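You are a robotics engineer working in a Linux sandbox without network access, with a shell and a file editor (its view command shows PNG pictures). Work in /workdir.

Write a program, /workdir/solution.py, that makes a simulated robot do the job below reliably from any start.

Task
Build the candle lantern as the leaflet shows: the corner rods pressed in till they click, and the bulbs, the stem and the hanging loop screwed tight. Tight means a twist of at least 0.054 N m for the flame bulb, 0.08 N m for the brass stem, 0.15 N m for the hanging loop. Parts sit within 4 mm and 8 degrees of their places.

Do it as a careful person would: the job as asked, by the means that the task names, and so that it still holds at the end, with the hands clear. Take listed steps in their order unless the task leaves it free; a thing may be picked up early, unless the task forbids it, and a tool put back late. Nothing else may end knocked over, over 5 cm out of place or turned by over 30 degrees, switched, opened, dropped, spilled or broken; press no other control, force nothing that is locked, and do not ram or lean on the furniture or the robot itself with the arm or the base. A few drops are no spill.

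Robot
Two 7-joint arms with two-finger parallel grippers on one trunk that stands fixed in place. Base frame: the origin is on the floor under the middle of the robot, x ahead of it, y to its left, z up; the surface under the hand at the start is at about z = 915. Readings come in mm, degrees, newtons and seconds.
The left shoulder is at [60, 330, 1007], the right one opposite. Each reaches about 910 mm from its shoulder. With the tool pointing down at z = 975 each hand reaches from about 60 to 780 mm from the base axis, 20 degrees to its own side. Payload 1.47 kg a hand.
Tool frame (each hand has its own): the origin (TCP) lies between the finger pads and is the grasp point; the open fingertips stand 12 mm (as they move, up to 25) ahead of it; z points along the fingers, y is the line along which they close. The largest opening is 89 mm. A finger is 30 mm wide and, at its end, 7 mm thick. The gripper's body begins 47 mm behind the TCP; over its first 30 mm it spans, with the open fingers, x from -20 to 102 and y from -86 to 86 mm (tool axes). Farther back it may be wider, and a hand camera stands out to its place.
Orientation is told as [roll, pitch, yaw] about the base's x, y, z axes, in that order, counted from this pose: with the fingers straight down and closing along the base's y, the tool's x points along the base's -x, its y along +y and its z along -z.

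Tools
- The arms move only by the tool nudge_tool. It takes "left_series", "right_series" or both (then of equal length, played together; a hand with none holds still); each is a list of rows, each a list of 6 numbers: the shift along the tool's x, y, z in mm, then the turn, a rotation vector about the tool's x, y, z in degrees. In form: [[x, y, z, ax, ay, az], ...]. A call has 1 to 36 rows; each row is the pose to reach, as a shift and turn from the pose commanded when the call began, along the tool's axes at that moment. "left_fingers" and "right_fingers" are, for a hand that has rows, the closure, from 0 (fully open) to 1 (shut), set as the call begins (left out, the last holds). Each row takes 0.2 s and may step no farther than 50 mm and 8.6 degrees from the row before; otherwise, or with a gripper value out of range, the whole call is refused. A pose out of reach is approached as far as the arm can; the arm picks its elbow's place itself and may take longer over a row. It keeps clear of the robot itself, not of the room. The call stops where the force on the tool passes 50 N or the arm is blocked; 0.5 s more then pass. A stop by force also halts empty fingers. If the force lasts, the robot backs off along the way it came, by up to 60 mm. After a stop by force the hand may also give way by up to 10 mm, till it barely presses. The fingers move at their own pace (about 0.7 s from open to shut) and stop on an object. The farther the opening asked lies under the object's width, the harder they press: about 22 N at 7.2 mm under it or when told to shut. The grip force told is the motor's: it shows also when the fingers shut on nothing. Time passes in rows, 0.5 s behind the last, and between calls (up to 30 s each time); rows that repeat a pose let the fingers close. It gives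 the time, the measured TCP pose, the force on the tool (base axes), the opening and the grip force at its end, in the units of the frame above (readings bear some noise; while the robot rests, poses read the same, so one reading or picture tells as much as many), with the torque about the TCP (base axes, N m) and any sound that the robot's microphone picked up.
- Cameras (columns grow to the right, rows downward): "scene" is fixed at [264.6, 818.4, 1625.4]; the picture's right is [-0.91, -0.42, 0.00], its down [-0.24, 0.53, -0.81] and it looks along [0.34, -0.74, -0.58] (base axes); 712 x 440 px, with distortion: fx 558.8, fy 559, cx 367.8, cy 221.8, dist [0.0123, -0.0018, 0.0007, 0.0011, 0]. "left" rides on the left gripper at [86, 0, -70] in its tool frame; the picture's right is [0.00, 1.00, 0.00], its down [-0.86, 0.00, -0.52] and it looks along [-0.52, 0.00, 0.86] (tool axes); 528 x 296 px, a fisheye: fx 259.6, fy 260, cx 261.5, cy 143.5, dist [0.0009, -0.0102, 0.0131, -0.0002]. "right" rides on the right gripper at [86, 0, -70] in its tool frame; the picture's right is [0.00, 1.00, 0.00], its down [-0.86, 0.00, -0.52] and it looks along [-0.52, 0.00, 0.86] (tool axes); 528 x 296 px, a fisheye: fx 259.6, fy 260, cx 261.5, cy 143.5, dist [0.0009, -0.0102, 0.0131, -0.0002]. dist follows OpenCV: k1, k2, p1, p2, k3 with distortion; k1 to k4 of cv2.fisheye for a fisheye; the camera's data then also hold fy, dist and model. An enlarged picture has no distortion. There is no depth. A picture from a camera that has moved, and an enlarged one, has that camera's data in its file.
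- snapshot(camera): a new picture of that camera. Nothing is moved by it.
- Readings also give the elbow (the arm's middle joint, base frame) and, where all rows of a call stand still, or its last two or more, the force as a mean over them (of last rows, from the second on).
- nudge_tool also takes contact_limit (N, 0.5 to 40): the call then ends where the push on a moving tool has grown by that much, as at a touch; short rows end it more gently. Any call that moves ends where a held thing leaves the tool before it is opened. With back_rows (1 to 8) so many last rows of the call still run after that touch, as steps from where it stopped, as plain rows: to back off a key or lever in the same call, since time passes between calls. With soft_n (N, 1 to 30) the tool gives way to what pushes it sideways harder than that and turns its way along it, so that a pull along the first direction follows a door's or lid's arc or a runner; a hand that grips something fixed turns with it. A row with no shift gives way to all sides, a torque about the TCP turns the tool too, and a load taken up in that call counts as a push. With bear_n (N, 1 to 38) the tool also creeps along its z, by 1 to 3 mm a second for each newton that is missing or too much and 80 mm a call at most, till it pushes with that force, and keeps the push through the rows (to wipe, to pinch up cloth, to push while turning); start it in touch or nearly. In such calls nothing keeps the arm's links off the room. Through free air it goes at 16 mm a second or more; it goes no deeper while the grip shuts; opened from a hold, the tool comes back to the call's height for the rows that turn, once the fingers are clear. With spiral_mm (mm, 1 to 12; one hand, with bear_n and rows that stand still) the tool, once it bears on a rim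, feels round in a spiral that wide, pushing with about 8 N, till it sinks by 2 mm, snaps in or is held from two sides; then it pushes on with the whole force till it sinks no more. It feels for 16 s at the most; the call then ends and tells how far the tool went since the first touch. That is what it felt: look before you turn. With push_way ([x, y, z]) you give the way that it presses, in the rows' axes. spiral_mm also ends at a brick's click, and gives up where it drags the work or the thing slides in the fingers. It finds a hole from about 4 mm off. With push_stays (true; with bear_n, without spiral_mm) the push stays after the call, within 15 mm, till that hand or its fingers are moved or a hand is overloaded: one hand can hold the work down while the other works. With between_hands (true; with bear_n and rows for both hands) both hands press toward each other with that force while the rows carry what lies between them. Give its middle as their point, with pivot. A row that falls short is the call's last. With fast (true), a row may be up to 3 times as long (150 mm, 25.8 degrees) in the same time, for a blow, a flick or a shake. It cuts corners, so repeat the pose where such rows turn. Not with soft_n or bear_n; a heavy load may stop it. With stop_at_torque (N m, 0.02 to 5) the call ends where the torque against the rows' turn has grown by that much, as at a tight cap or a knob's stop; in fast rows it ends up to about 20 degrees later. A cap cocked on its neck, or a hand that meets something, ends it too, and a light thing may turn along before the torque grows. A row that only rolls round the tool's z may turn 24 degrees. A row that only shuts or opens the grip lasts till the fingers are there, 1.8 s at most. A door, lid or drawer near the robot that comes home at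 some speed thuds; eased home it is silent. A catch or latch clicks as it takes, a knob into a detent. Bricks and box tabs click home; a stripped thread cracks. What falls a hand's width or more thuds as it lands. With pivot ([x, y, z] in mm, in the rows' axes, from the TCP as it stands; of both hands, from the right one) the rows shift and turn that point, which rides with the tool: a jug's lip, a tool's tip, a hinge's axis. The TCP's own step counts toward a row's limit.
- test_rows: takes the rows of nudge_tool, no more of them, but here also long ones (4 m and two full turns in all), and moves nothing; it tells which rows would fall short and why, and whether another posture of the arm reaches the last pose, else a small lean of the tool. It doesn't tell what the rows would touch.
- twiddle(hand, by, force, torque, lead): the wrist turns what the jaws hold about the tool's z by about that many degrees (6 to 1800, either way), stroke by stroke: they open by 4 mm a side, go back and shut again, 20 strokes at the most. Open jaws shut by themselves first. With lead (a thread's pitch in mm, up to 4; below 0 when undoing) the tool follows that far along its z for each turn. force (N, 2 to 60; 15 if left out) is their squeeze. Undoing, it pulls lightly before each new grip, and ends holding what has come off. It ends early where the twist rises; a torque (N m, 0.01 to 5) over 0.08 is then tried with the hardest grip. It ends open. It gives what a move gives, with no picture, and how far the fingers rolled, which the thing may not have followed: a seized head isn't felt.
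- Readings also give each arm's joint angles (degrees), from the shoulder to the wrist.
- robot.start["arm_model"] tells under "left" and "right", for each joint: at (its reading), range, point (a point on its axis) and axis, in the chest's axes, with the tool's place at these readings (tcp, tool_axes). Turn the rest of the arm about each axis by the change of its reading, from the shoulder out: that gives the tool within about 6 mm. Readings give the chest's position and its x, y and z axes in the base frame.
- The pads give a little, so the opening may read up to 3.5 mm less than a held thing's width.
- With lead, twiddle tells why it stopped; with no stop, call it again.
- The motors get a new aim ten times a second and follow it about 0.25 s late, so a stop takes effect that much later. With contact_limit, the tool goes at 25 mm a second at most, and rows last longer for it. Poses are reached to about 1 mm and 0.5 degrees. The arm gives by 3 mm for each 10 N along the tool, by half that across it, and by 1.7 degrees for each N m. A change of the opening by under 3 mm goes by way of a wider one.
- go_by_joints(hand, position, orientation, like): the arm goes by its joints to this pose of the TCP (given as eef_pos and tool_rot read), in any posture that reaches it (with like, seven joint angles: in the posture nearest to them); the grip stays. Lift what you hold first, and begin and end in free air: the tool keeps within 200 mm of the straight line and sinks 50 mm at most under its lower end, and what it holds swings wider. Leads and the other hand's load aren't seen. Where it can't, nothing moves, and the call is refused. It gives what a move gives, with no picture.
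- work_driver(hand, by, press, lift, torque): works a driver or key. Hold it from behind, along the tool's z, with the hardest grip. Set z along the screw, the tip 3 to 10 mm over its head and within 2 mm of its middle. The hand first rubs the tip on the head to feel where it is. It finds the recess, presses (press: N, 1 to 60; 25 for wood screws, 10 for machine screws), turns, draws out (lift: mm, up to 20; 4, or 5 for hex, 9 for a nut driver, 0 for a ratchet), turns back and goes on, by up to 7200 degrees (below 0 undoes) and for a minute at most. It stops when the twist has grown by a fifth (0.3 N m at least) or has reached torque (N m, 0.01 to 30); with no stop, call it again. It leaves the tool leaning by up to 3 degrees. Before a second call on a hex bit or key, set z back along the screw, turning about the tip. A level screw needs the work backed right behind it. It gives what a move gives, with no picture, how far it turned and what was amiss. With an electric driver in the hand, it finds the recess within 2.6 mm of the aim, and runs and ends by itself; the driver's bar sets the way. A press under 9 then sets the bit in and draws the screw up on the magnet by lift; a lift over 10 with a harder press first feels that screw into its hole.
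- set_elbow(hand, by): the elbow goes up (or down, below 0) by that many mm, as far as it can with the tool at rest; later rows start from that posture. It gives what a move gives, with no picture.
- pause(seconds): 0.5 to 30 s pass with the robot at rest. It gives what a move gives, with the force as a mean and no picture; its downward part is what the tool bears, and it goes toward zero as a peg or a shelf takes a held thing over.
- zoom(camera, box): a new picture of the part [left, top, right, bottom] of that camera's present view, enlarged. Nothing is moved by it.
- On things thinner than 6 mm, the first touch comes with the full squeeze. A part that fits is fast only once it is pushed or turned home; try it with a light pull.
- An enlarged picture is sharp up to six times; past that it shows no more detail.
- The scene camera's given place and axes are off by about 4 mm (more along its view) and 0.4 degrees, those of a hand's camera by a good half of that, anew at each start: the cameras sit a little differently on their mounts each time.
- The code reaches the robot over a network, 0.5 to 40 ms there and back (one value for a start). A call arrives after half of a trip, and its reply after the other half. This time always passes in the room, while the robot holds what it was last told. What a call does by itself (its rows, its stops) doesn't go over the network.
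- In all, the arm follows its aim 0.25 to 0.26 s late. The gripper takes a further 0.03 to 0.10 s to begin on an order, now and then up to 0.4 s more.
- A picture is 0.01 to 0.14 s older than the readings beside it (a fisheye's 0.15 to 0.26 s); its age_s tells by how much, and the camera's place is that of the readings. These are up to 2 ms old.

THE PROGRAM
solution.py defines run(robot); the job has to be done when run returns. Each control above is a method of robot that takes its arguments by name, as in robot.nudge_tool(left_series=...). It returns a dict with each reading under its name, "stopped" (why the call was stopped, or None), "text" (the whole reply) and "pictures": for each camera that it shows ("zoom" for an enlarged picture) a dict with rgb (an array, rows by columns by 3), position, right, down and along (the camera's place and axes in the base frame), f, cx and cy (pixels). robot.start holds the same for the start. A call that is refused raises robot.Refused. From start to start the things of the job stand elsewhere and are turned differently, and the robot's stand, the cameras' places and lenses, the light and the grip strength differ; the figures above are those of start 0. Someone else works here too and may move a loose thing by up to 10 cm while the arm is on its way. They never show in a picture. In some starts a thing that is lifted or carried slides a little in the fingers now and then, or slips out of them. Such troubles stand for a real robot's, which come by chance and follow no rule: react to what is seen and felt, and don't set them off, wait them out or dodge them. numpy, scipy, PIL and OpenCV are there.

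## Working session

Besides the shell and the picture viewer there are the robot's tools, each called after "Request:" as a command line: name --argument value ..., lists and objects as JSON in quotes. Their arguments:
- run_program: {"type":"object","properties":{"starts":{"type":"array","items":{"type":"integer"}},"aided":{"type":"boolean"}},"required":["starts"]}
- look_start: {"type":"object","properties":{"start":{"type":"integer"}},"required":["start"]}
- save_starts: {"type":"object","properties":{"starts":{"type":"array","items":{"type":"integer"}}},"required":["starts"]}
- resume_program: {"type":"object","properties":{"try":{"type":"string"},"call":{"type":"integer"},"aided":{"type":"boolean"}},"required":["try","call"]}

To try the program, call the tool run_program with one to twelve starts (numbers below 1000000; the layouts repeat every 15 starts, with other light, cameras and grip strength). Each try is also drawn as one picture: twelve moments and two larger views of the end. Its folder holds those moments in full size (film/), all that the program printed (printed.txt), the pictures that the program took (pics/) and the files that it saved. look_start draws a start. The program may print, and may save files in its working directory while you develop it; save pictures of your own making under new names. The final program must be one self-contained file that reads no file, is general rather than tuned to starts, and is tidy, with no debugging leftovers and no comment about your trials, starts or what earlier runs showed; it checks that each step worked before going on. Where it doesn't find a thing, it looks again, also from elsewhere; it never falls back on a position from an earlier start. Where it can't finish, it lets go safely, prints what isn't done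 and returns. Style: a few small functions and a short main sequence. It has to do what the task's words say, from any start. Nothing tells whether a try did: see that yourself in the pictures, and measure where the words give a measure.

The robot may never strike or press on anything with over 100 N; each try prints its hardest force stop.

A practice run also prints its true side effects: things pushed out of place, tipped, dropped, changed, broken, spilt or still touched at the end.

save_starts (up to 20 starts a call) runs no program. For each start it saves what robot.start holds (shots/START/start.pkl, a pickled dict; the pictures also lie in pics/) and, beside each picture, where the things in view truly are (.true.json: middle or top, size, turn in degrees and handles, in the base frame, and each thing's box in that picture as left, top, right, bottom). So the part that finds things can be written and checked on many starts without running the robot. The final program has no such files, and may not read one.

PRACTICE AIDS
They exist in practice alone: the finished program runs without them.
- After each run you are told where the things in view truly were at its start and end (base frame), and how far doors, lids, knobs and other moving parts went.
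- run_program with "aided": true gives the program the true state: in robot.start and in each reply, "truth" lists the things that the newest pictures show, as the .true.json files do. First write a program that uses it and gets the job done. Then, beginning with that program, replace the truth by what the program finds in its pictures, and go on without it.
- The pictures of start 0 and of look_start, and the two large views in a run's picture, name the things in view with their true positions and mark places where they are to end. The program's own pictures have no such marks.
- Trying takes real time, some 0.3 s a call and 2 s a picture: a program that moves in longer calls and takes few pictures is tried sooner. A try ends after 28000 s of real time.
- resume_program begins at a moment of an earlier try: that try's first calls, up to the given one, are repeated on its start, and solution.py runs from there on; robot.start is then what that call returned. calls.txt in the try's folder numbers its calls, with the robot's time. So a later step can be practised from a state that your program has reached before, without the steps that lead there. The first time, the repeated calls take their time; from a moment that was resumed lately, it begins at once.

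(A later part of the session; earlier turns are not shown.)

View /workdir/start0/pics/000_scene.png

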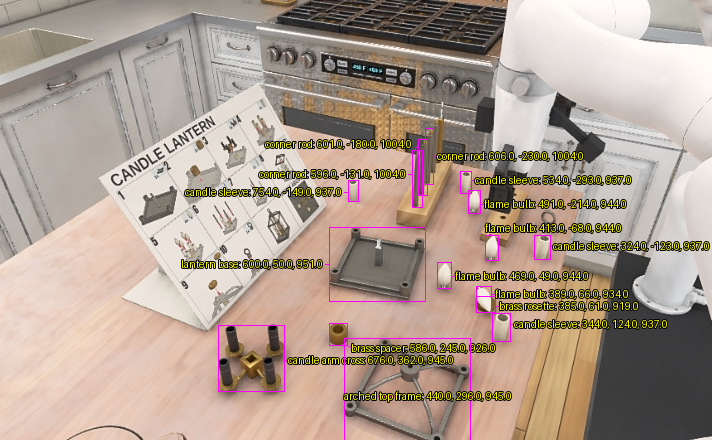

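```bash
cd /workdir && cat loads.py loads2.py mock.py js.py; ls exp runs; diff src_020/f_find.py src/f_find.py
```

```text
from dev import *
def cases(runs):
    for run in runs:
        R=replay(run);ks=sorted(R)
        for l in open(f'runs/{run}/log.txt'):
            w=l.split()
            if w[2]=='load':
                c=int(w[0]);name,grip=R[c][0][6];sh=SHAPES[name];n=3 if sh in(ROD,STEM) else 2
                yield run,c,sh,grip,[pic_at(R,k) for k in range(c-n+1,c+1)],l
RUNS=[f'020_start{n}' for n in range(45,53)]
if __name__=='__main__':
    out={}
    for run,c,sh,grip,pics,l in cases(RUNS):
        tool=pics[0].tool;axes=tool[:3,:3];held=tool@grip;waist=carry(held,(0,0,GRASPS[sh].waist));use=pics if sh in(ROD,STEM) else pics[:1]
        def rel(po): return np.r_[axes.T@(carry(po,(0,0,GRASPS[sh].waist))-waist),axes.T@twist(po@inv(held))[3:]]
        po,s=fit(sh,snap(sh,[held],pics[0],axes.T[::2],4,.5),use,(2,1,2,.7,1,.7),axes,waist)
        out.setdefault(sh.name,[]).append(np.r_[rel(po),s])
        if s<.7 and sh not in(CROSS,TOP): print(run,c,sh.name,rel(po),round(s,2))
    for k,v in out.items(): v=np.array(v);print(k,len(v),np.median(v,0),1.48*np.median(abs(v-np.median(v,0)),0))
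from loads import *
def hyps(sh,held,tool,use):
    axes=tool[:3,:3];waist=carry(held,(0,0,GRASPS[sh].waist));out=[]
    along=np.array([held[:3,2],np.cross(axes[:,1],held[:3,2])])
    for slide in (0,-8,8,-16,16,-24):
        st=shift(*(slide*held[:3,2]))@held
        swung=[moved(st,np.r_[0,0,0,a*axes[:,1]],waist) for a in (np.arange(-12,12.1,1.5) if 1 else [0])]
        po=snap(sh,swung,use[0],along,5,1)
        out.append(fit(sh,po,use,(4,.3,4,.7,3,.5),axes,waist))
    out.append(fit(sh,snap(sh,[held],use[0],along,4,.5),use,(2,.3,2,.7,1,.5),axes,waist))
    return out
if __name__=='__main__':
  for run,c,sh,grip,pics,l in cases(RUNS):
    tool=pics[0].tool;axes=tool[:3,:3];held=tool@grip;waist=carry(held,(0,0,GRASPS[sh].waist));use=pics if sh in(ROD,STEM) else pics[:1]
    def rel(po): return np.r_[(axes.T@(carry(po,(0,0,GRASPS[sh].waist))-waist))[::2],(axes.T@twist(po@inv(held))[3:])[1]]
    H=hyps(sh,held,tool,use);b=max(H,key=lambda h:h[1]);n=H[-1]
    d=norm((b[0]-n[0])[:3,3])
    if d>.7 or n[1]<.7: print(run[-2:],c,sh.name,round(lean(tool@spin(x=180))),'nom',rel(n[0]),round(n[1],2),'best',rel(b[0]),round(b[1],2),'d',(b[0]-n[0])[:3,3])
import sys,pickle,time,json,glob,os
import numpy as np
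import solution as S
from solution import *
import dbg
OUT=[]
def log(*a,**k):
    if a[0] in('plan','TROUBLE','room','set down','tight') and a[0] in SHOW: OUT.append(' '.join(dbg.fmt(x) for x in a))
SHOW=('plan','TROUBLE','room','set down')
S.log=log;S.trace=lambda *a:None
class Robot:
    class Refused(Exception):pass
    def __init__(s,n):
        s.start=pickle.load(open(f'shots/{n}/start.pkl','rb'));s.r=dict(s.start);s.b=None;s.n=0
    def nudge_tool(s,**k):
        side='left' if 'left_series' in k else 'right';h=s.b.hands[side=='right'];rows=k[side+'_series'];assert 0<len(rows)<=36
        prev=np.eye(4)
        for r in rows:
            p=frame(r[:3],r[3:]);d=twist(inv(prev)@p);prev=p
            assert norm(d[:3])<=50 and (norm(d[3:])<=8.6 or (norm(d[3:5])<.1 and norm(d[3:])<24)),(d,)
        p=h.pose@p;stop=None
        if 'contact_limit' in k: p=shift(z=2)@p
        if h.slack(p)<-3: OUT.append(f'REACH {h.slack(p):.0f}')
        s.r[side+'_eef_pos']=p[:3,3];s.r[side+'_tool_rot']=Rotation.from_matrix(p[:3,:3]*(-1,1,-1)).as_euler('xyz',degrees=True);s.r[side+'_joint angles']=[0]*7
        if side+'_fingers' in k:
            o=np.interp(k[side+'_fingers'],(0,.4,.65,.85,1),(89,52.7,31.2,12.7,0));f=sys._getframe(4).f_code.co_name if len(rows)==2 else ''
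            g=sys._getframe(4).f_locals
            if f=='close_on': s.r[side+'_opening']=g['grasp'].width;s.r[side+'_grip_force']=22
            else: s.r[side+'_opening']=max(o,6);s.r[side+'_grip_force']=0
        if 'stop_at_torque' in k:
            s.n+=1;stop='torque' if s.n>8 else None
        s.r['stopped']=stop;s.r['text']='heard: snap';return s.r
    def zoom(s,**k): return dict(s.r,pictures={'zoom':dict(s.start['pictures']['left'],rgb=np.zeros((4,4,3)))})
    def twiddle(s,**k): return dict(s.r,text=f"fingers rolled: {k['by']-200}\nstopped: the twist at the wrist rose to the torque asked for")
    def pause(s,**k): return dict(s.r,left_moment=[0,0,.3],right_moment=[0,0,.3])
S.fit=lambda shape,pose,*a,**k:(pose,.9);S.pin_down=S.fit;S.snap=lambda shape,poses,*a,**k:poses[0]
def stock(bench):
    bench.robot.b=bench;T={}
    for n in range(N%15,35,15):
        for f in glob.glob(f'shots/{n}/pics/*.true.json'):
            d=json.load(open(f));d=d if isinstance(d,list) else d.get('things',d)
            for t in d:
                if all(u['name']!=t['name'] or norm(np.subtract(u['centre'],t['centre']))>8 for u in T.values()): T[len(T)]=t
    key=dict(base=BASE,spacer=SPACER,cross=CROSS,sleeve=SLEEVE,bulb=BULB,frame=TOP,rosette=ROSETTE,rod=ROD);rods=[]
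    for t in T.values():
        sh=key[t['name'].split()[-1]];p=frame((*t['centre'][:2],915),(0,0,t['yaw']))
        if sh is ROD: rods.append(np.array(t['centre'][:2]));continue
        if t.get('tilt',0)>30: p=shift(z=t['centre'][2]-926)@p@resting(sh,96)
        bench.loose.append(Thing(sh,p))
    rods.sort(key=lambda r:-r[1]);d=unit(rods[0]-rods[-1]);rack=frame((*(rods[0]-100*d),915),(0,0,bearing(d)-90))
    bench.loose+=[Thing(s,rack@h) for s,h in zip([ROD]*4+[STEM],ROD_HOLES)]
    bench.fixtures=[Thing(ROD_RACK,rack),Thing(FENCE,shift(0,max(bench.stock(CROSS)[0].middle[1],bench.stock(TOP)[0].middle[1])+170,915)),Thing(LEAFLET,shift(812,bench.stock(BASE)[0].middle[1]+90,915))]
    lp={0:(326,-216),3:(529,109),9:(393,82),4:(740,187)}.get(N%15)
    loop=Thing(LOOP,frame((*(lp or (760,100)),915),(0,0,37*N)));bench.loose.append(loop)
    if not lp and Relief(bench.besides(loop)).layers[-1][Relief([]).cells(loop.middle[None])][0]>915: loop.pose=free_site(bench,loop,lambda p:0,30)
S.take_stock=stock
for N in map(int,sys.argv[1:]):
    OUT.clear();t=time.time();run(Robot(N));print('==',N,round(time.time()-t),'s')
    print('; '.join(o.replace('plan ','').split(' <')[0] if o.startswith('plan') else o for o in OUT))
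import sys,cv2,numpy as np
run=sys.argv[1];size=int(sys.argv[2]);cols=int(sys.argv[3])
ims=[cv2.imread(f if '/' in f else f'runs/{run}/o{f}.jpg') for f in sys.argv[4:]]
ims=[cv2.resize(i,None,fx=size/max(i.shape),fy=size/max(i.shape)) for i in ims]
ims=[np.pad(i,((0,size-i.shape[0]),(0,size-i.shape[1]),(0,0))) for i in ims]
while len(ims)%cols: ims.append(ims[0]*0)
cv2.imwrite('v/a.png',np.vstack([np.hstack(ims[i:i+cols]) for i in range(0,len(ims),cols)]))
exp:
small.py

runs:
001_start0
003_start0
004_start4
005_start6
007_start1
007_start2
007_start4
008_start1
009_start4
010_start4
011_start4
012_start4
013_start4
014_start4
015_start4
016_start0
016_start1
016_start10
016_start12
016_start2
016_start3
016_start4
016_start5
016_start6
016_start7
016_start8
016_start9
017_start11
017_start12
017_start2
017_start5
018_start11
018_start12
018_start17
018_start19
018_start2
018_start26
018_start4
018_start5
019_start0
019_start11
019_start12
019_start2
019_start3
019_start4
019_start5
019_start9
020_start45
020_start46
020_start47
020_start48
020_start49
020_start50
020_start51
020_start52
021_start0
021_start1
021_start2
021_start3
021_start45
021_start46
021_start47
021_start48
021_start49
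021_start50
021_start51
021_start52
022_start0
022_start1
023_start5
120,129c120,133
< def calibrate(hand, thing):
<     """Measures, on a large thing, how the hand's camera sits on its mount and how high the table reads."""
<     pictures = [hand.view(thing.middle, thing.shape.radius + 10, winding, tilt, distance, aside) for winding, tilt, distance, aside
<                 in ((100, 0, 240, 0), (40, 25, 280, -70), (0, 10, 190, 0), (-50, -5, 290, 70), (-100, 15, 220, 0))]
<     mount, pose, agreement = solve_mount(thing.shape, thing.pose, pictures)
<     log("mount", hand.side, twist(mount), pose, round(agreement, 2))  #DBG
<     if agreement > 0.5:
<         hand.mount, hand.level = mount, shift(z=TABLE - pose[2, 3])
<         hand.aim, thing.pose = hand.pose, frame((*pose[:2, 3], TABLE), (0, 0, bearing(pose[:3, 0])))
<     return agreement > 0.5
---
> def calibrate(hand):
>     """Measures, on the open fingertips, how the hand's camera sits on its mount."""
>     for winding in (None, 60, -60):
>         if winding:
>             hand.view(hand.shoulder * (0, 0.4, 0) + (450, 0, TABLE), 100, winding, 0, 400)
>         tool, picture = hand.pose, hand.look(hand.pose[:3, 3], 70)
>         picture.blockers = []
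>         seen = snap(Fingertips, [tool], picture, tool[:3, :3].T, 7.7, 0.7)
>         seen, share = fit(Fingertips, seen, [picture], (3, 3, 3, 0.1, 0.1, 0.1), tool[:3, :3], tool[:3, 3], spans=(1.6, 1, 0.7, 0.5))
>         log("mount", hand.side, twist(inv(tool) @ seen), round(share, 2))  #DBG
>         if share > 0.8:
>             hand.camera = inv(seen) @ picture.pose
>             return
>     raise Trouble(f"the {hand.side} camera could not be calibrated")
```

```bash
cd /workdir && for n in 45 46 47 48 49 50 51 52; do echo "== $n"; grep -h TROUBLE runs/020_start$n/log.txt | cut -c1-150 | head -12; tail -2 runs/020_start$n/printed.txt | cut -c1-200; done
```

```text
== 45
The lantern is built.
== 46
The lantern is built.
== 47
475 961s TROUBLE the stem did not go into its place
480 971s TROUBLE the stem met something where it was to be put down
484 975s TROUBLE the stem met something where it was to be put down
488 979s TROUBLE the stem met something where it was to be put down
491 982s TROUBLE the stem met something where it was to be put down
494 986s TROUBLE the stem met something where it was to be put down
497 989s TROUBLE the stem met something where it was to be put down
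502 994s TROUBLE the stem met something where it was to be put down
506 998s TROUBLE the stem met something where it was to be put down
511 1002s TROUBLE the stem met something where it was to be put down
514 1006s TROUBLE the stem met something where it was to be put down
519 1010s TROUBLE the stem met something where it was to be put down
Trying again: the stem met something where it was to be put down.
The hands are not clear: the stem met something where it was to be put down.
== 48
204 359s TROUBLE no hand can take the sleeve to its place
218 388s TROUBLE no hand can take the sleeve to its place
230 414s TROUBLE no hand can take the sleeve to its place
242 440s TROUBLE no hand can take the sleeve to its place
254 466s TROUBLE no hand can take the sleeve to its place
266 492s TROUBLE no hand can take the sleeve to its place
Trying again: no hand can take the sleeve to its place.
Gave up: no hand can take the sleeve to its place. Not done: sleeve, bulb, bulb, bulb, bulb, rod, rod, rod, rod, stem, top frame, rosette, loop.
== 49
440 890s TROUBLE the rod did not go into its place
444 896s TROUBLE the rod met something where it was to be put down
447 900s TROUBLE the rod met something where it was to be put down
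451 904s TROUBLE the rod met something where it was to be put down
454 908s TROUBLE the rod met something where it was to be put down
457 911s TROUBLE the rod met something where it was to be put down
460 915s TROUBLE the rod met something where it was to be put down
463 920s TROUBLE the rod met something where it was to be put down
466 923s TROUBLE the rod met something where it was to be put down
470 928s TROUBLE the rod met something where it was to be put down
473 932s TROUBLE the rod met something where it was to be put down
476 936s TROUBLE the rod met something where it was to be put down
Trying again: the rod met something where it was to be put down.
The hands are not clear: the rod met something where it was to be put down.
== 50
The lantern is built.
== 51
293 666s TROUBLE no hand can take the bulb to its place
309 698s TROUBLE no hand can take the bulb to its place
325 731s TROUBLE no hand can take the bulb to its place
341 764s TROUBLE no hand can take the bulb to its place
353 793s TROUBLE no hand can take the bulb to its place
368 825s TROUBLE no hand can take the bulb to its place
Trying again: no hand can take the bulb to its place.
Gave up: no hand can take the bulb to its place. Not done: bulb, rod, rod, rod, rod, stem, top frame, rosette, loop.
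== 52
158 320s TROUBLE the spacer fell off the lantern
159 322s TROUBLE no hand can take the spacer to its place
172 347s TROUBLE no hand can take the spacer to its place
185 374s TROUBLE no hand can take the spacer to its place
278 524s TROUBLE the spacer did not go into its place
366 664s TROUBLE the spacer did not go into its place
Trying again: the spacer did not go into its place.
Gave up: the spacer did not go into its place. Not done: spacer, cross, sleeve, sleeve, sleeve, sleeve, bulb, bulb, bulb, bulb, rod, rod, rod, rod, stem, top frame, rosette, loop.
```

```bash
cd /workdir && cut -c1-200 runs/020_start46/log.txt | head -170
```

```text
40 70s large leaflet 0.56 0.66 <783.5,85.7,0.0 y-2.9 l0.0>
40 70s large base 0.54 0.71 <613.9,57.4,0.0 y-9.0 l0.0>
40 70s large full rod rack 0.61 0.8 <695.4,-222.2,0.0 y-1.4 l0.0>
40 70s large cross 0.53 0.78 <661.5,318.3,0.0 y31.4 l0.0>
40 70s large top frame 0.58 0.65 <431.4,354.0,0.0 y2.8 l0.0>
40 70s large bulb rack 0.66 0.83 <419.3,-221.5,0.0 y0.2 l0.0>
52 117s mount right [2.01 3.76 -6.13 0.45 -0.51 0.67] <616.8,58.8,1.8 y-8.3 l0.4> 0.85
66 138s mount left [2.51 0.31 -0.68 0.38 -0.17 0.18] <616.2,57.1,-0.0 y-7.8 l0.1> 0.8
66 138s small [[rosette 1.62 480 31 0] [spacer 1.61 493 198 0] [bulb 1.43 391 -64 0] [loop 1.42 313 -82 0] [bulb 1.42 487 -323 0] [sleeve 1.38 488 -129 0] [bulb 1.37 505 -260 0] [sleeve 1.35 580 -360 
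66 138s plan base 30.9 left 0 0 <616.2,57.1,0.0 y-7.8 l0.0>
68 170s locate base <615.7,56.7,0.5 y-7.8 l0.0> 0.84 [-0.55 -0.42]
71 175s  at grasp -0.3 [0.3 0.3 0.3]
72 176s took base left 0 o 12.1 g 27.6 [0.37 0.59 50.6]
77 184s set down base <390.8,134.8,0.9 y1.4 l0.0> [-5.4 3.4 1.1]
80 188s locate base <391.0,134.5,0.4 y1.5 l0.0> 0.76 [1.02 -0.52]
80 188s room rosette 23.6 140.5
80 188s plan rosette 32.7 left 315 0 <479.7,30.7,0.0 y1.0 l0.0>
82 193s locate rosette <479.9,29.1,0.3 y-0.6 l0.0> 0.88 [0.23 -1.57]
84 196s  at grasp -2.8 [0.2 0 1.5]
86 198s took rosette left 0 o 36.2 g 28.6 [0.31 0.16 24.9]
91 205s set down rosette <560.0,305.8,-0.0 y45.9 l0.2> [0.5 0.1 0.7]
94 207s locate rosette <559.3,304.7,0.5 y43.8 l0.0> 0.9 [-0.72 -0.28]
94 207s room loop 30.2 230.6
94 207s plan spacer 30.5 left 0 0 <493.5,198.3,0.0 y-1.2 l0.0>
96 210s locate spacer <493.8,196.7,0.8 y-1.7 l0.0> 0.97 [0.32 -1.53]
98 212s  at grasp -0 [0.4 0.3 0.5]
100 214s took spacer left 0 o 30.1 g 28 [-0.28 -0.84 29.9]
104 218s load spacer [0.56 0.42 0.01 0.04 -0.02 -0] 0.99
104 218s host base <390.8,134.4,0.8 y1.6 l0.1> 0.75 [-0.25 -0.12 0.38 -0.1 0.02 0.1]
108 225s  down [-0.46 0.12 0.01] [0.4 0.6 0.6]
111 227s check spacer [-0.39 -0.73 1.33 0.05 0.01 0] 0.98
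111 227s plan cross 28.7 left 0 0 <661.7,319.5,0.0 y31.1 l0.0>
113 231s locate cross <662.5,320.1,0.3 y31.0 l0.0> 0.79 [0.78 0.62]
116 236s  at grasp -0.4 [1.1 -0.4 0.1]
117 237s took cross left 0 o 26 g 26.3 [-0.25 -0.28 42.3]
121 241s  slid? 0.69 0.69 [0.56 0.91 -0.11 0.42 0.88 -0.06]
121 241s load cross [0.49 0.91 -0.07 0.39 0.8 -0.05] 0.69
121 241s host base <390.2,134.5,0.7 y1.5 l0.2> 0.78 [-0.57 0.2 -0.12 0.06 0.19 -0.07]
123 245s  down [1.21 -0.39 -0.07] [0.9 0.9 -2.5]
126 247s check cross [1.63 0.04 -0.31 0.26 -0.78 -0.19] 0.76
126 247s plan sleeve 30 left 315 0 <488.0,-128.8,0.0 y-1.9 l0.0>
128 253s locate sleeve <487.2,-128.5,1.7 y-4.7 l0.0> 0.98 [-0.82 0.38]
130 256s  at grasp -0.4 [-0.9 -0.2 0.3]
131 257s took sleeve left 0 o 21.7 g 23.2 [-0.57 -0.54 44.2]
135 261s load sleeve [0.03 0.97 0.24 0.03 0.49 0.01] 0.95
135 261s host cross <391.3,134.4,32.6 y1.4 l0.2> 0.76 [0.98 -0.16 0.97 0.15 -0.34 -0.15]
137 265s  down [0.21 -0.68 -0.27] [-0.5 0.9 4.2]
140 268s check sleeve [-0.32 0.01 -0.16 0.11 -0.1 0.52] 0.95
140 268s plan sleeve 30 right 0 0 <579.7,-360.2,0.0 y-2.1 l0.0>
144 277s locate sleeve <581.8,-359.4,0.0 y-1.1 l0.0> 0.99 [2.08 0.75]
147 280s  at grasp -0.5 [0.6 -0.2 1.1]
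148 282s took sleeve right 0 o 21.8 g 27.5 [-0.62 -0.15 44.2]
153 288s load sleeve [0.79 0.43 -1.51 0.19 0.74 0.03] 0.95
153 288s host cross <392.6,136.6,32.6 y0.5 l0.5> 0.71 [1.34 2.13 -0.08 0.41 -0.01 -0.83]
155 292s  down [-0.69 -0.1 -0.02] [-0.7 0.2 1.7]
158 294s check sleeve [-0.31 0.83 -0.24 0.08 0.01 -0.1] 0.89
158 294s plan sleeve 30 left 315 0 <471.7,-57.9,0.0 y-4.1 l0.0>
162 304s locate sleeve <470.4,-58.0,0.9 y-5.8 l0.0> 0.92 [-1.37 -0.16]
165 308s  at grasp -0 [0.8 0.6 0.1]
166 309s took sleeve left 0 o 21.7 g 23.2 [0.13 -0.17 44.7]
170 313s load sleeve [0.08 0.84 -0.15 0.24 0.26 -0.01] 0.95
170 313s host cross <391.7,134.5,31.8 y0.8 l0.3> 0.75 [-0.92 -2.07 -0.74 -0.31 -0.04 0.25]
172 317s  down [1.02 -0.76 -0.35] [-0.3 -0.5 0.4]
175 319s check sleeve [0.07 0.19 0.03 -0.01 0.24 -0.02] 0.96
175 319s plan sleeve 29.4 right 75 0 <389.8,32.5,0.0 y2.5 l0.0>
178 327s locate sleeve <392.2,33.2,1.0 y2.1 l0.0> 0.97 [2.37 0.7]
180 330s  at grasp -0.6 [-0.6 -0.3 0.3]
181 331s took sleeve right 0 o 21.8 g 22.4 [0.28 0.13 44.2]
185 334s load sleeve [0.82 0.07 -0.79 -0.09 0.63 -0.04] 0.94
185 334s host cross <393.5,136.6,32.9 y-0.1 l0.4> 0.69 [1.8 2.02 1.12 0.19 0.06 -0.86]
187 338s  down [0.7 -0.16 0.14] [0.3 -0.8 1.3]
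190 340s check sleeve [0.07 0.46 -1.2 0.14 -0.05 -0.01] 0.94
190 340s plan bulb 31.3 right 75 0 <391.0,-63.9,0.0 y1.7 l0.0>
192 346s locate bulb <391.9,-65.1,1.3 y1.4 l0.0> 0.84 [0.9 -1.15]
194 349s  at grasp -0 [0.1 0.5 0.5]
195 350s took bulb right 0 o 23.2 g 22.4 [0.04 0.45 41.6]
200 355s load bulb [-1.09 0.18 0.15 -0.62 0.49 0.01] 0.79
200 355s host cross <392.4,136.9,33.3 y0.8 l0.6> 0.73 [-1.05 0.39 0.36 0.22 0.02 0.91]
202 357s  down [-0.52 -0.09 -0.78] [-1.2 -0.2 3.3]
205 359s check bulb [-0.56 0.28 -1.83 -0.03 0.18 0.12] 0.96
208 361s host cross <392.9,136.9,33.0 y0.1 l0.8> 0.76 [0.53 -0.09 -0.28 0.17 -0.07 -0.74]
211 431s    ! twiddle fingers rolled: 899.0 | strokes: 8 | stopped: the twist at the wrist rose to the torque asked for
211 431s tight bulb True [899]
212 432s plan bulb 31.2 right 90 0 <336.2,-272.2,0.0 y-2.0 l0.0>
214 437s locate bulb <339.4,-274.4,1.0 y-1.7 l0.0> 0.84 [3.16 -2.2]
216 441s  at grasp -0.3 [0.1 0.3 0]
217 443s took bulb right 0 o 23.7 g 27.1 [-0.33 -0.16 41.2]
222 449s load bulb [-1.2 0.48 0.14 -0.12 1.19 0.07] 0.79
222 449s host cross <392.0,137.6,32.4 y-1.6 l0.9> 0.76 [-0.97 0.78 -0.61 0.14 -0.04 -1.65]
224 451s  down [-0.84 0.13 -1.3] [0.2 -1.5 2.6]
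227 454s check bulb [0.46 1.04 0.27 -0.52 -0.46 -0.02] 0.94
229 455s host cross <392.3,137.6,32.7 y-0.4 l0.9> 0.67 [0.31 0.01 0.32 -0.11 -0.23 1.13]
232 523s    ! twiddle fingers rolled: 884.0 | strokes: 8 | stopped: the twist at the wrist rose to the torque asked for
232 523s tight bulb True [884]
233 524s plan bulb 31.1 right 105 0 <505.5,-260.1,0.0 y-0.9 l0.0>
235 529s locate bulb <509.0,-260.2,0.9 y0.2 l0.0> 0.86 [3.53 -0.14]
238 533s  at grasp 0.3 [0.3 -0.1 -0.5]
240 535s took bulb right 0 o 23.8 g 23.5 [0.09 -0.4 42]
245 540s load bulb [-1.1 0.62 0.35 -0.2 0.13 -0] 0.81
245 540s host cross <393.7,137.1,33.0 y-1.5 l0.8> 0.72 [1.39 -0.53 0.31 -0.21 -0.02 -1.07]
248 543s  down [-0.03 -0.18 -0.29] [0 -1.4 0]
251 545s check bulb [-1.01 0.19 -1.38 0.01 0.46 -0.05] 0.98
254 547s host cross <393.3,137.4,32.5 y-0.4 l0.8> 0.8 [-0.43 0.33 -0.56 0.03 -0.06 1.09]
257 617s    ! twiddle fingers rolled: 899.0 | strokes: 8 | stopped: the twist at the wrist rose to the torque asked for
257 617s tight bulb True [899]
258 618s plan bulb 30.4 right 0 0 <487.4,-323.4,0.0 y8.0 l0.0>
260 622s locate bulb <490.4,-323.9,1.1 y9.2 l0.0> 0.85 [3 -0.55]
262 626s  at grasp -0.1 [0 -0.5 0.6]
263 627s took bulb right 0 o 23.1 g 22.2 [0.58 0.74 41.4]
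268 633s load bulb [-1.05 0.69 0.59 0.16 0.93 0.07] 0.85
268 633s host cross <392.5,137.4,32.1 y-3.0 l0.9> 0.68 [-0.8 -0.08 -0.37 0.04 -0.06 -2.63]
270 636s  down [0.36 -0.22 -0.37] [-0.1 0.3 3.2]
273 638s check bulb [0.2 1.19 -0.79 0.49 -0.01 -0.47] 0.98
276 640s host cross <393.1,137.6,32.1 y-3.0 l0.9> 0.71 [0.65 0.29 -0.07 0.02 0.06 0.07]
279 708s    ! twiddle fingers rolled: 884.0 | strokes: 8 | stopped: the twist at the wrist rose to the torque asked for
279 708s tight bulb True [884]
283 712s host base <391.9,137.3,-0.4 y1.1 l0.2> 0.51 [-1.1 -0.26 -1.46 0.14 -0.04 -0.37]
283 712s host cross <392.3,137.3,31.3 y-1.0 l0.9> 0.72 [0.29 0.02 0.74 -0.07 0.15 2.29]
283 712s skew -2.2
286 714s host cross <392.7,136.6,31.8 y-1.1 l0.8> 0.77 [0.39 -0.69 0.51 0.03 0.14 -0.07]
295 725s host base <391.9,137.4,-0.6 y1.1 l0.2> 0.53 [-0.65 0.8 -1.41 0.09 -0.04 0]
295 725s host cross <392.5,137.3,31.3 y1.2 l0.8> 0.8 [0.55 -0.01 0.91 -0.16 -0.05 2.31]
295 725s skew 0
295 725s room rosette 30.4 238.6
295 725s room loop 29.5 233.7
295 725s plan rod 27 right 60 6 <696.5,-224.3,7.5 y-1.2 l0.0>
297 732s locate rod <695.5,-222.0,7.6 y-1.0 l0.4> 0.84 [-0.99 2.3]
301 738s  at grasp 0.3 [0.1 -1.2 0.4]
302 739s took rod right 6 o 12 g 25.1 [-15.6 0.22 124.7]
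307 744s load rod [-0.8 0.19 -0.37 0.11 1.46 0.14] 0.84
307 744s host base <393.6,138.0,1.6 y1.0 l0.5> 0.76 [1.16 0.61 1.2 0.26 -0.17 -0.12]
309 748s  down [-0.33 -0.73 -1.47] [-0.7 -0.3 0.1]
312 750s check rod [1.21 -1.09 -2.03 0.07 -0.13 -0.35] 0.95
312 750s plan rod 27 right 300 6 <694.3,-274.6,7.5 y-1.5 l0.0>
314 756s locate rod <694.8,-272.9,8.0 y1.8 l1.0> 0.87 [0.5 1.78]
317 760s  at grasp 0.8 [-0.7 -0.4 -0.6]
318 761s took rod right 6 o 11.8 g 25.9 [-15.3 -0.77 124.5]
324 768s load rod [1.49 0.42 -1.17 -0.41 -0.31 -0.05] 0.92
324 768s host base <393.6,136.4,1.9 y1.2 l0.7> 0.84 [-0.04 -1.64 0.37 0.25 -0.03 0.16]
327 773s  down [-1 -0.44 -1.3] [-2.2 -4.5 -0.3]
330 776s check rod [0.73 1.12 -0.47 0.28 0.05 -0.08] 0.92
330 776s plan rod 26.5 right 45 12 <698.5,-173.6,7.5 y-2.3 l0.0>
332 780s locate rod <697.7,-170.8,8.0 y-9.2 l1.0> 0.79 [-0.82 2.83]
335 784s  at grasp 0.3 [0 0.5 -0.4]
336 785s took rod right 12 o 11.8 g 25.2 [-29.8 -0.55 122.5]
341 791s load rod [-0.68 0.77 -0.65 -0.06 0.38 -0.03] 0.87
341 791s host base <391.6,135.8,-0.2 y1.2 l0.5> 0.75 [-2.02 -0.51 -2.1 -0.19 0.12 -0.01]
343 795s  down [-0.27 0.29 -0.54] [0 -0.1 -1.2]
346 797s check rod [-0.33 0.71 -2.1 -0.11 -0.14 0.04] 0.92
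346 797s plan rod 26.5 right 15 12 <699.1,-122.9,7.5 y-1.9 l0.0>
348 801s locate rod <698.5,-121.4,7.8 y-5.1 l0.7> 0.86 [-0.61 1.52]
352 806s  at grasp 1.1 [-1 0.2 -0.2]
353 808s took rod right 12 o 11.9 g 25.3 [-28.8 -0.14 123.5]
358 812s load rod [-0.17 -0.1 -0.42 -0.13 0.71 0.05] 0.8
358 812s host base <391.5,137.3,-1.5 y1.1 l0.5> 0.75 [-0.02 1.42 -1.29 -0.02 -0.14 -0.1]
361 817s  down [-0.61 -0.06 0.45] [0.1 -0.1 -0.6]
364 819s check rod [-1.42 -0.16 -0.86 -0 -0.14 -0.04] 0.84
364 819s plan stem 28.4 right 45 6 <692.2,-324.8,7.5 y-1.4 l0.0>
366 824s locate stem <692.8,-321.1,7.3 y-2.1 l0.5> 0.81 [0.58 3.7]
371 831s  at grasp -0 [-0.6 -0.8 0.3]
372 832s took stem right 6 o 13.5 g 27 [-17 -0.1 146.2]
377 838s load stem [-0.6 0.66 -0.49 -0.2 -0.43 -0.05] 0.85
377 838s host base <392.8,137.8,0.3 y1.1 l0.4> 0.75 [1.32 0.52 1.72 -0.07 0.14 -0]
379 842s  down [-0.71 -0.77 0.73] [-1.6 -2.2 -0.8]
382 844s check stem [1.06 0.61 -2.25 1.04 -0.84 -0.19] 0.72
386 852s host base <391.5,134.6,-1.2 y1.6 l0.3> 0.65 [-1.39 -3.16 -1.47 -0.19 0.15 0.48]
390 926s    ! twiddle fingers rolled: 1240.0 | strokes: 8
391 957s    ! twiddle fingers rolled: 234.0 | strokes: 4 | stopped: the twist at the wrist rose to the torque asked for
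391 957s tight stem True [1474]
392 958s plan top frame 32.1 left 0 0 <431.4,354.0,0.0 y2.8 l0.0>
```

```bash
cd /workdir && grep -n "plan stem" runs/020_start47/log.txt; awk '$1>=428 && $1<=452' runs/020_start47/trace.txt | sed -e 's/J=\[[^]]*\]//' -e 's/nudge_tool right//' -e "s/'push_way': \[[^]]*\]//" | cut -c1-260
```

```text
163:387 869s plan stem 27.2 right 60 -12 <604.3,-282.7,7.5 y-11.5 l0.0>
428 916.8  rows=1 {} p=[521.2, 128.6, 1133.4] r=[1.3, -12.3, 70.7] F=[-1.5, 0.8, 4.0] M=[0.04, 0.22, -0.02] o=14.3 g=25.7  
429 917.8  rows=1 {} p=[521.1, 128.9, 1133.4] r=[1.1, -12.5, 70.8] F=[-2.1, -0.6, 3.4] M=[0.08, 0.17, -0.01] o=14.3 g=25.5  
430 918.5  rows=1 {} p=[521.6, 129.5, 1133.4] r=[1.1, -12.3, 70.8] F=[-1.0, -0.2, 3.1] M=[-0.01, 0.15, -0.01] o=14.3 g=25.4  
431 919.2  rows=1 {} p=[522.7, 129.2, 1133.4] r=[0.6, -12.3, 70.9] F=[-0.6, -0.1, 0.9] M=[0.01, 0.0, -0.01] o=14.3 g=25.1  
432 920.0  rows=1 {} p=[521.4, 129.3, 1133.6] r=[0.6, -12.2, 70.9] F=[0.5, 0.1, -0.9] M=[0.01, -0.03, 0.03] o=14.3 g=25.0  
433 921.1  rows=3 {'contact_limit': 5.0} p=[521.0, 129.0, 1133.5] r=[0.5, -12.3, 70.9] F=[-0.3, 0.1, 0.2] M=[-0.01, 0.01, 0.02] o=14.3 g=24.9  stopped in row 3 (right hand): touch
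434 923.0  rows=7 {'bear_n': 7, , 'soft_n': 2} p=[521.3, 128.4, 1133.5] r=[0.6, -12.6, 70.9] F=[-2.2, 0.1, 5.1] M=[-0.02, 0.13, 0.01] o=14.3 g=25.5  
435 923.7  rows=1 {} p=[521.2, 129.0, 1133.5] r=[0.5, -12.4, 70.9] F=[0.1, 0.0, 3.1] M=[-0.04, 0.03, -0.03] o=14.3 g=25.3  
436 924.4  rows=1 {} p=[517.2, 129.3, 1133.4] r=[0.2, -12.2, 70.4] F=[0.8, 0.3, 1.9] M=[0.13, -0.07, 0.01] o=14.3 g=24.9  
437 925.2  rows=1 {} p=[517.7, 128.4, 1133.2] r=[0.6, -12.4, 70.8] F=[0.8, -0.3, 1.6] M=[0.05, -0.12, 0.0] o=14.3 g=25.3  
438 925.9  rows=1 {} p=[516.6, 128.9, 1133.5] r=[0.6, -12.2, 70.9] F=[0.8, -0.4, 0.6] M=[-0.01, -0.12, 0.0] o=14.3 g=26.0  
439 926.6  rows=1 {} p=[516.6, 128.9, 1133.5] r=[0.6, -12.1, 70.9] F=[0.0, 0.2, -0.4] M=[-0.01, -0.1, -0.03] o=14.3 g=25.0  
440 927.4  rows=1 {} p=[516.7, 129.0, 1133.8] r=[0.8, -12.1, 70.8] F=[-0.6, -0.5, -0.2] M=[0.0, 0.02, 0.01] o=14.3 g=25.2  
441 928.5  rows=3 {'contact_limit': 5.0} p=[516.5, 128.8, 1133.6] r=[0.6, -12.4, 70.8] F=[0.3, -1.0, -0.3] M=[0.0, -0.01, -0.01] o=14.3 g=25.5  stopped in row 3 (right hand): touch
442 930.4  rows=7 {'bear_n': 7, , 'soft_n': 2} p=[516.4, 128.5, 1133.5] r=[0.6, -12.5, 70.9] F=[-0.5, -0.1, 6.8] M=[-0.06, 0.1, 0.0] o=14.3 g=25.2  
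443 931.4  rows=1 {} p=[516.7, 128.6, 1133.5] r=[0.6, -12.5, 70.8] F=[-0.2, 0.3, 3.6] M=[-0.02, -0.02, -0.01] o=14.3 g=25.0  
444 932.1  rows=1 {} p=[522.6, 131.6, 1133.4] r=[0.8, -11.9, 70.3] F=[-1.7, -0.5, 2.5] M=[-0.06, 0.2, -0.01] o=14.3 g=25.3  
445 932.8  rows=1 {} p=[523.4, 131.0, 1133.4] r=[0.4, -12.4, 70.4] F=[-0.5, -0.4, 2.0] M=[-0.02, 0.05, 0.0] o=14.3 g=25.0  
446 933.5  rows=1 {} p=[523.0, 131.9, 1133.5] r=[0.4, -12.4, 70.4] F=[0.5, 0.2, -1.6] M=[0.01, 0.0, 0.03] o=14.3 g=25.4  
447 934.3  rows=1 {} p=[523.8, 130.8, 1134.8] r=[0.3, -12.5, 70.9] F=[0.8, -1.1, -0.9] M=[-0.02, 0.01, 0.01] o=14.3 g=25.1  
448 935.0  rows=1 {} p=[522.4, 131.5, 1135.5] r=[0.3, -12.5, 70.9] F=[-0.9, -0.7, -1.2] M=[0.0, 0.01, -0.04] o=14.3 g=25.1  
449 936.2  rows=3 {'contact_limit': 5.0} p=[522.2, 131.3, 1133.4] r=[0.2, -12.7, 71.0] F=[0.4, 0.4, -0.9] M=[0.02, 0.0, 0.01] o=14.3 g=25.4  stopped in row 3 (right hand): touch
450 938.1  rows=7 {'bear_n': 7, , 'soft_n': 2} p=[522.3, 130.9, 1133.4] r=[0.4, -12.7, 71.0] F=[-0.5, -0.6, 6.3] M=[-0.09, 0.12, 0.01] o=14.3 g=26.0  
451 938.8  rows=1 {} p=[522.2, 131.4, 1133.4] r=[0.3, -12.6, 70.9] F=[-1.0, 0.1, 4.2] M=[-0.04, 0.05, 0.01] o=14.3 g=25.1  
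452 939.6  rows=1 {} p=[521.3, 127.7, 1133.2] r=[0.5, -12.5, 70.4] F=[-1.1, 0.4, 3.6] M=[0.14, -0.01, 0.03] o=14.3 g=25.3  
```

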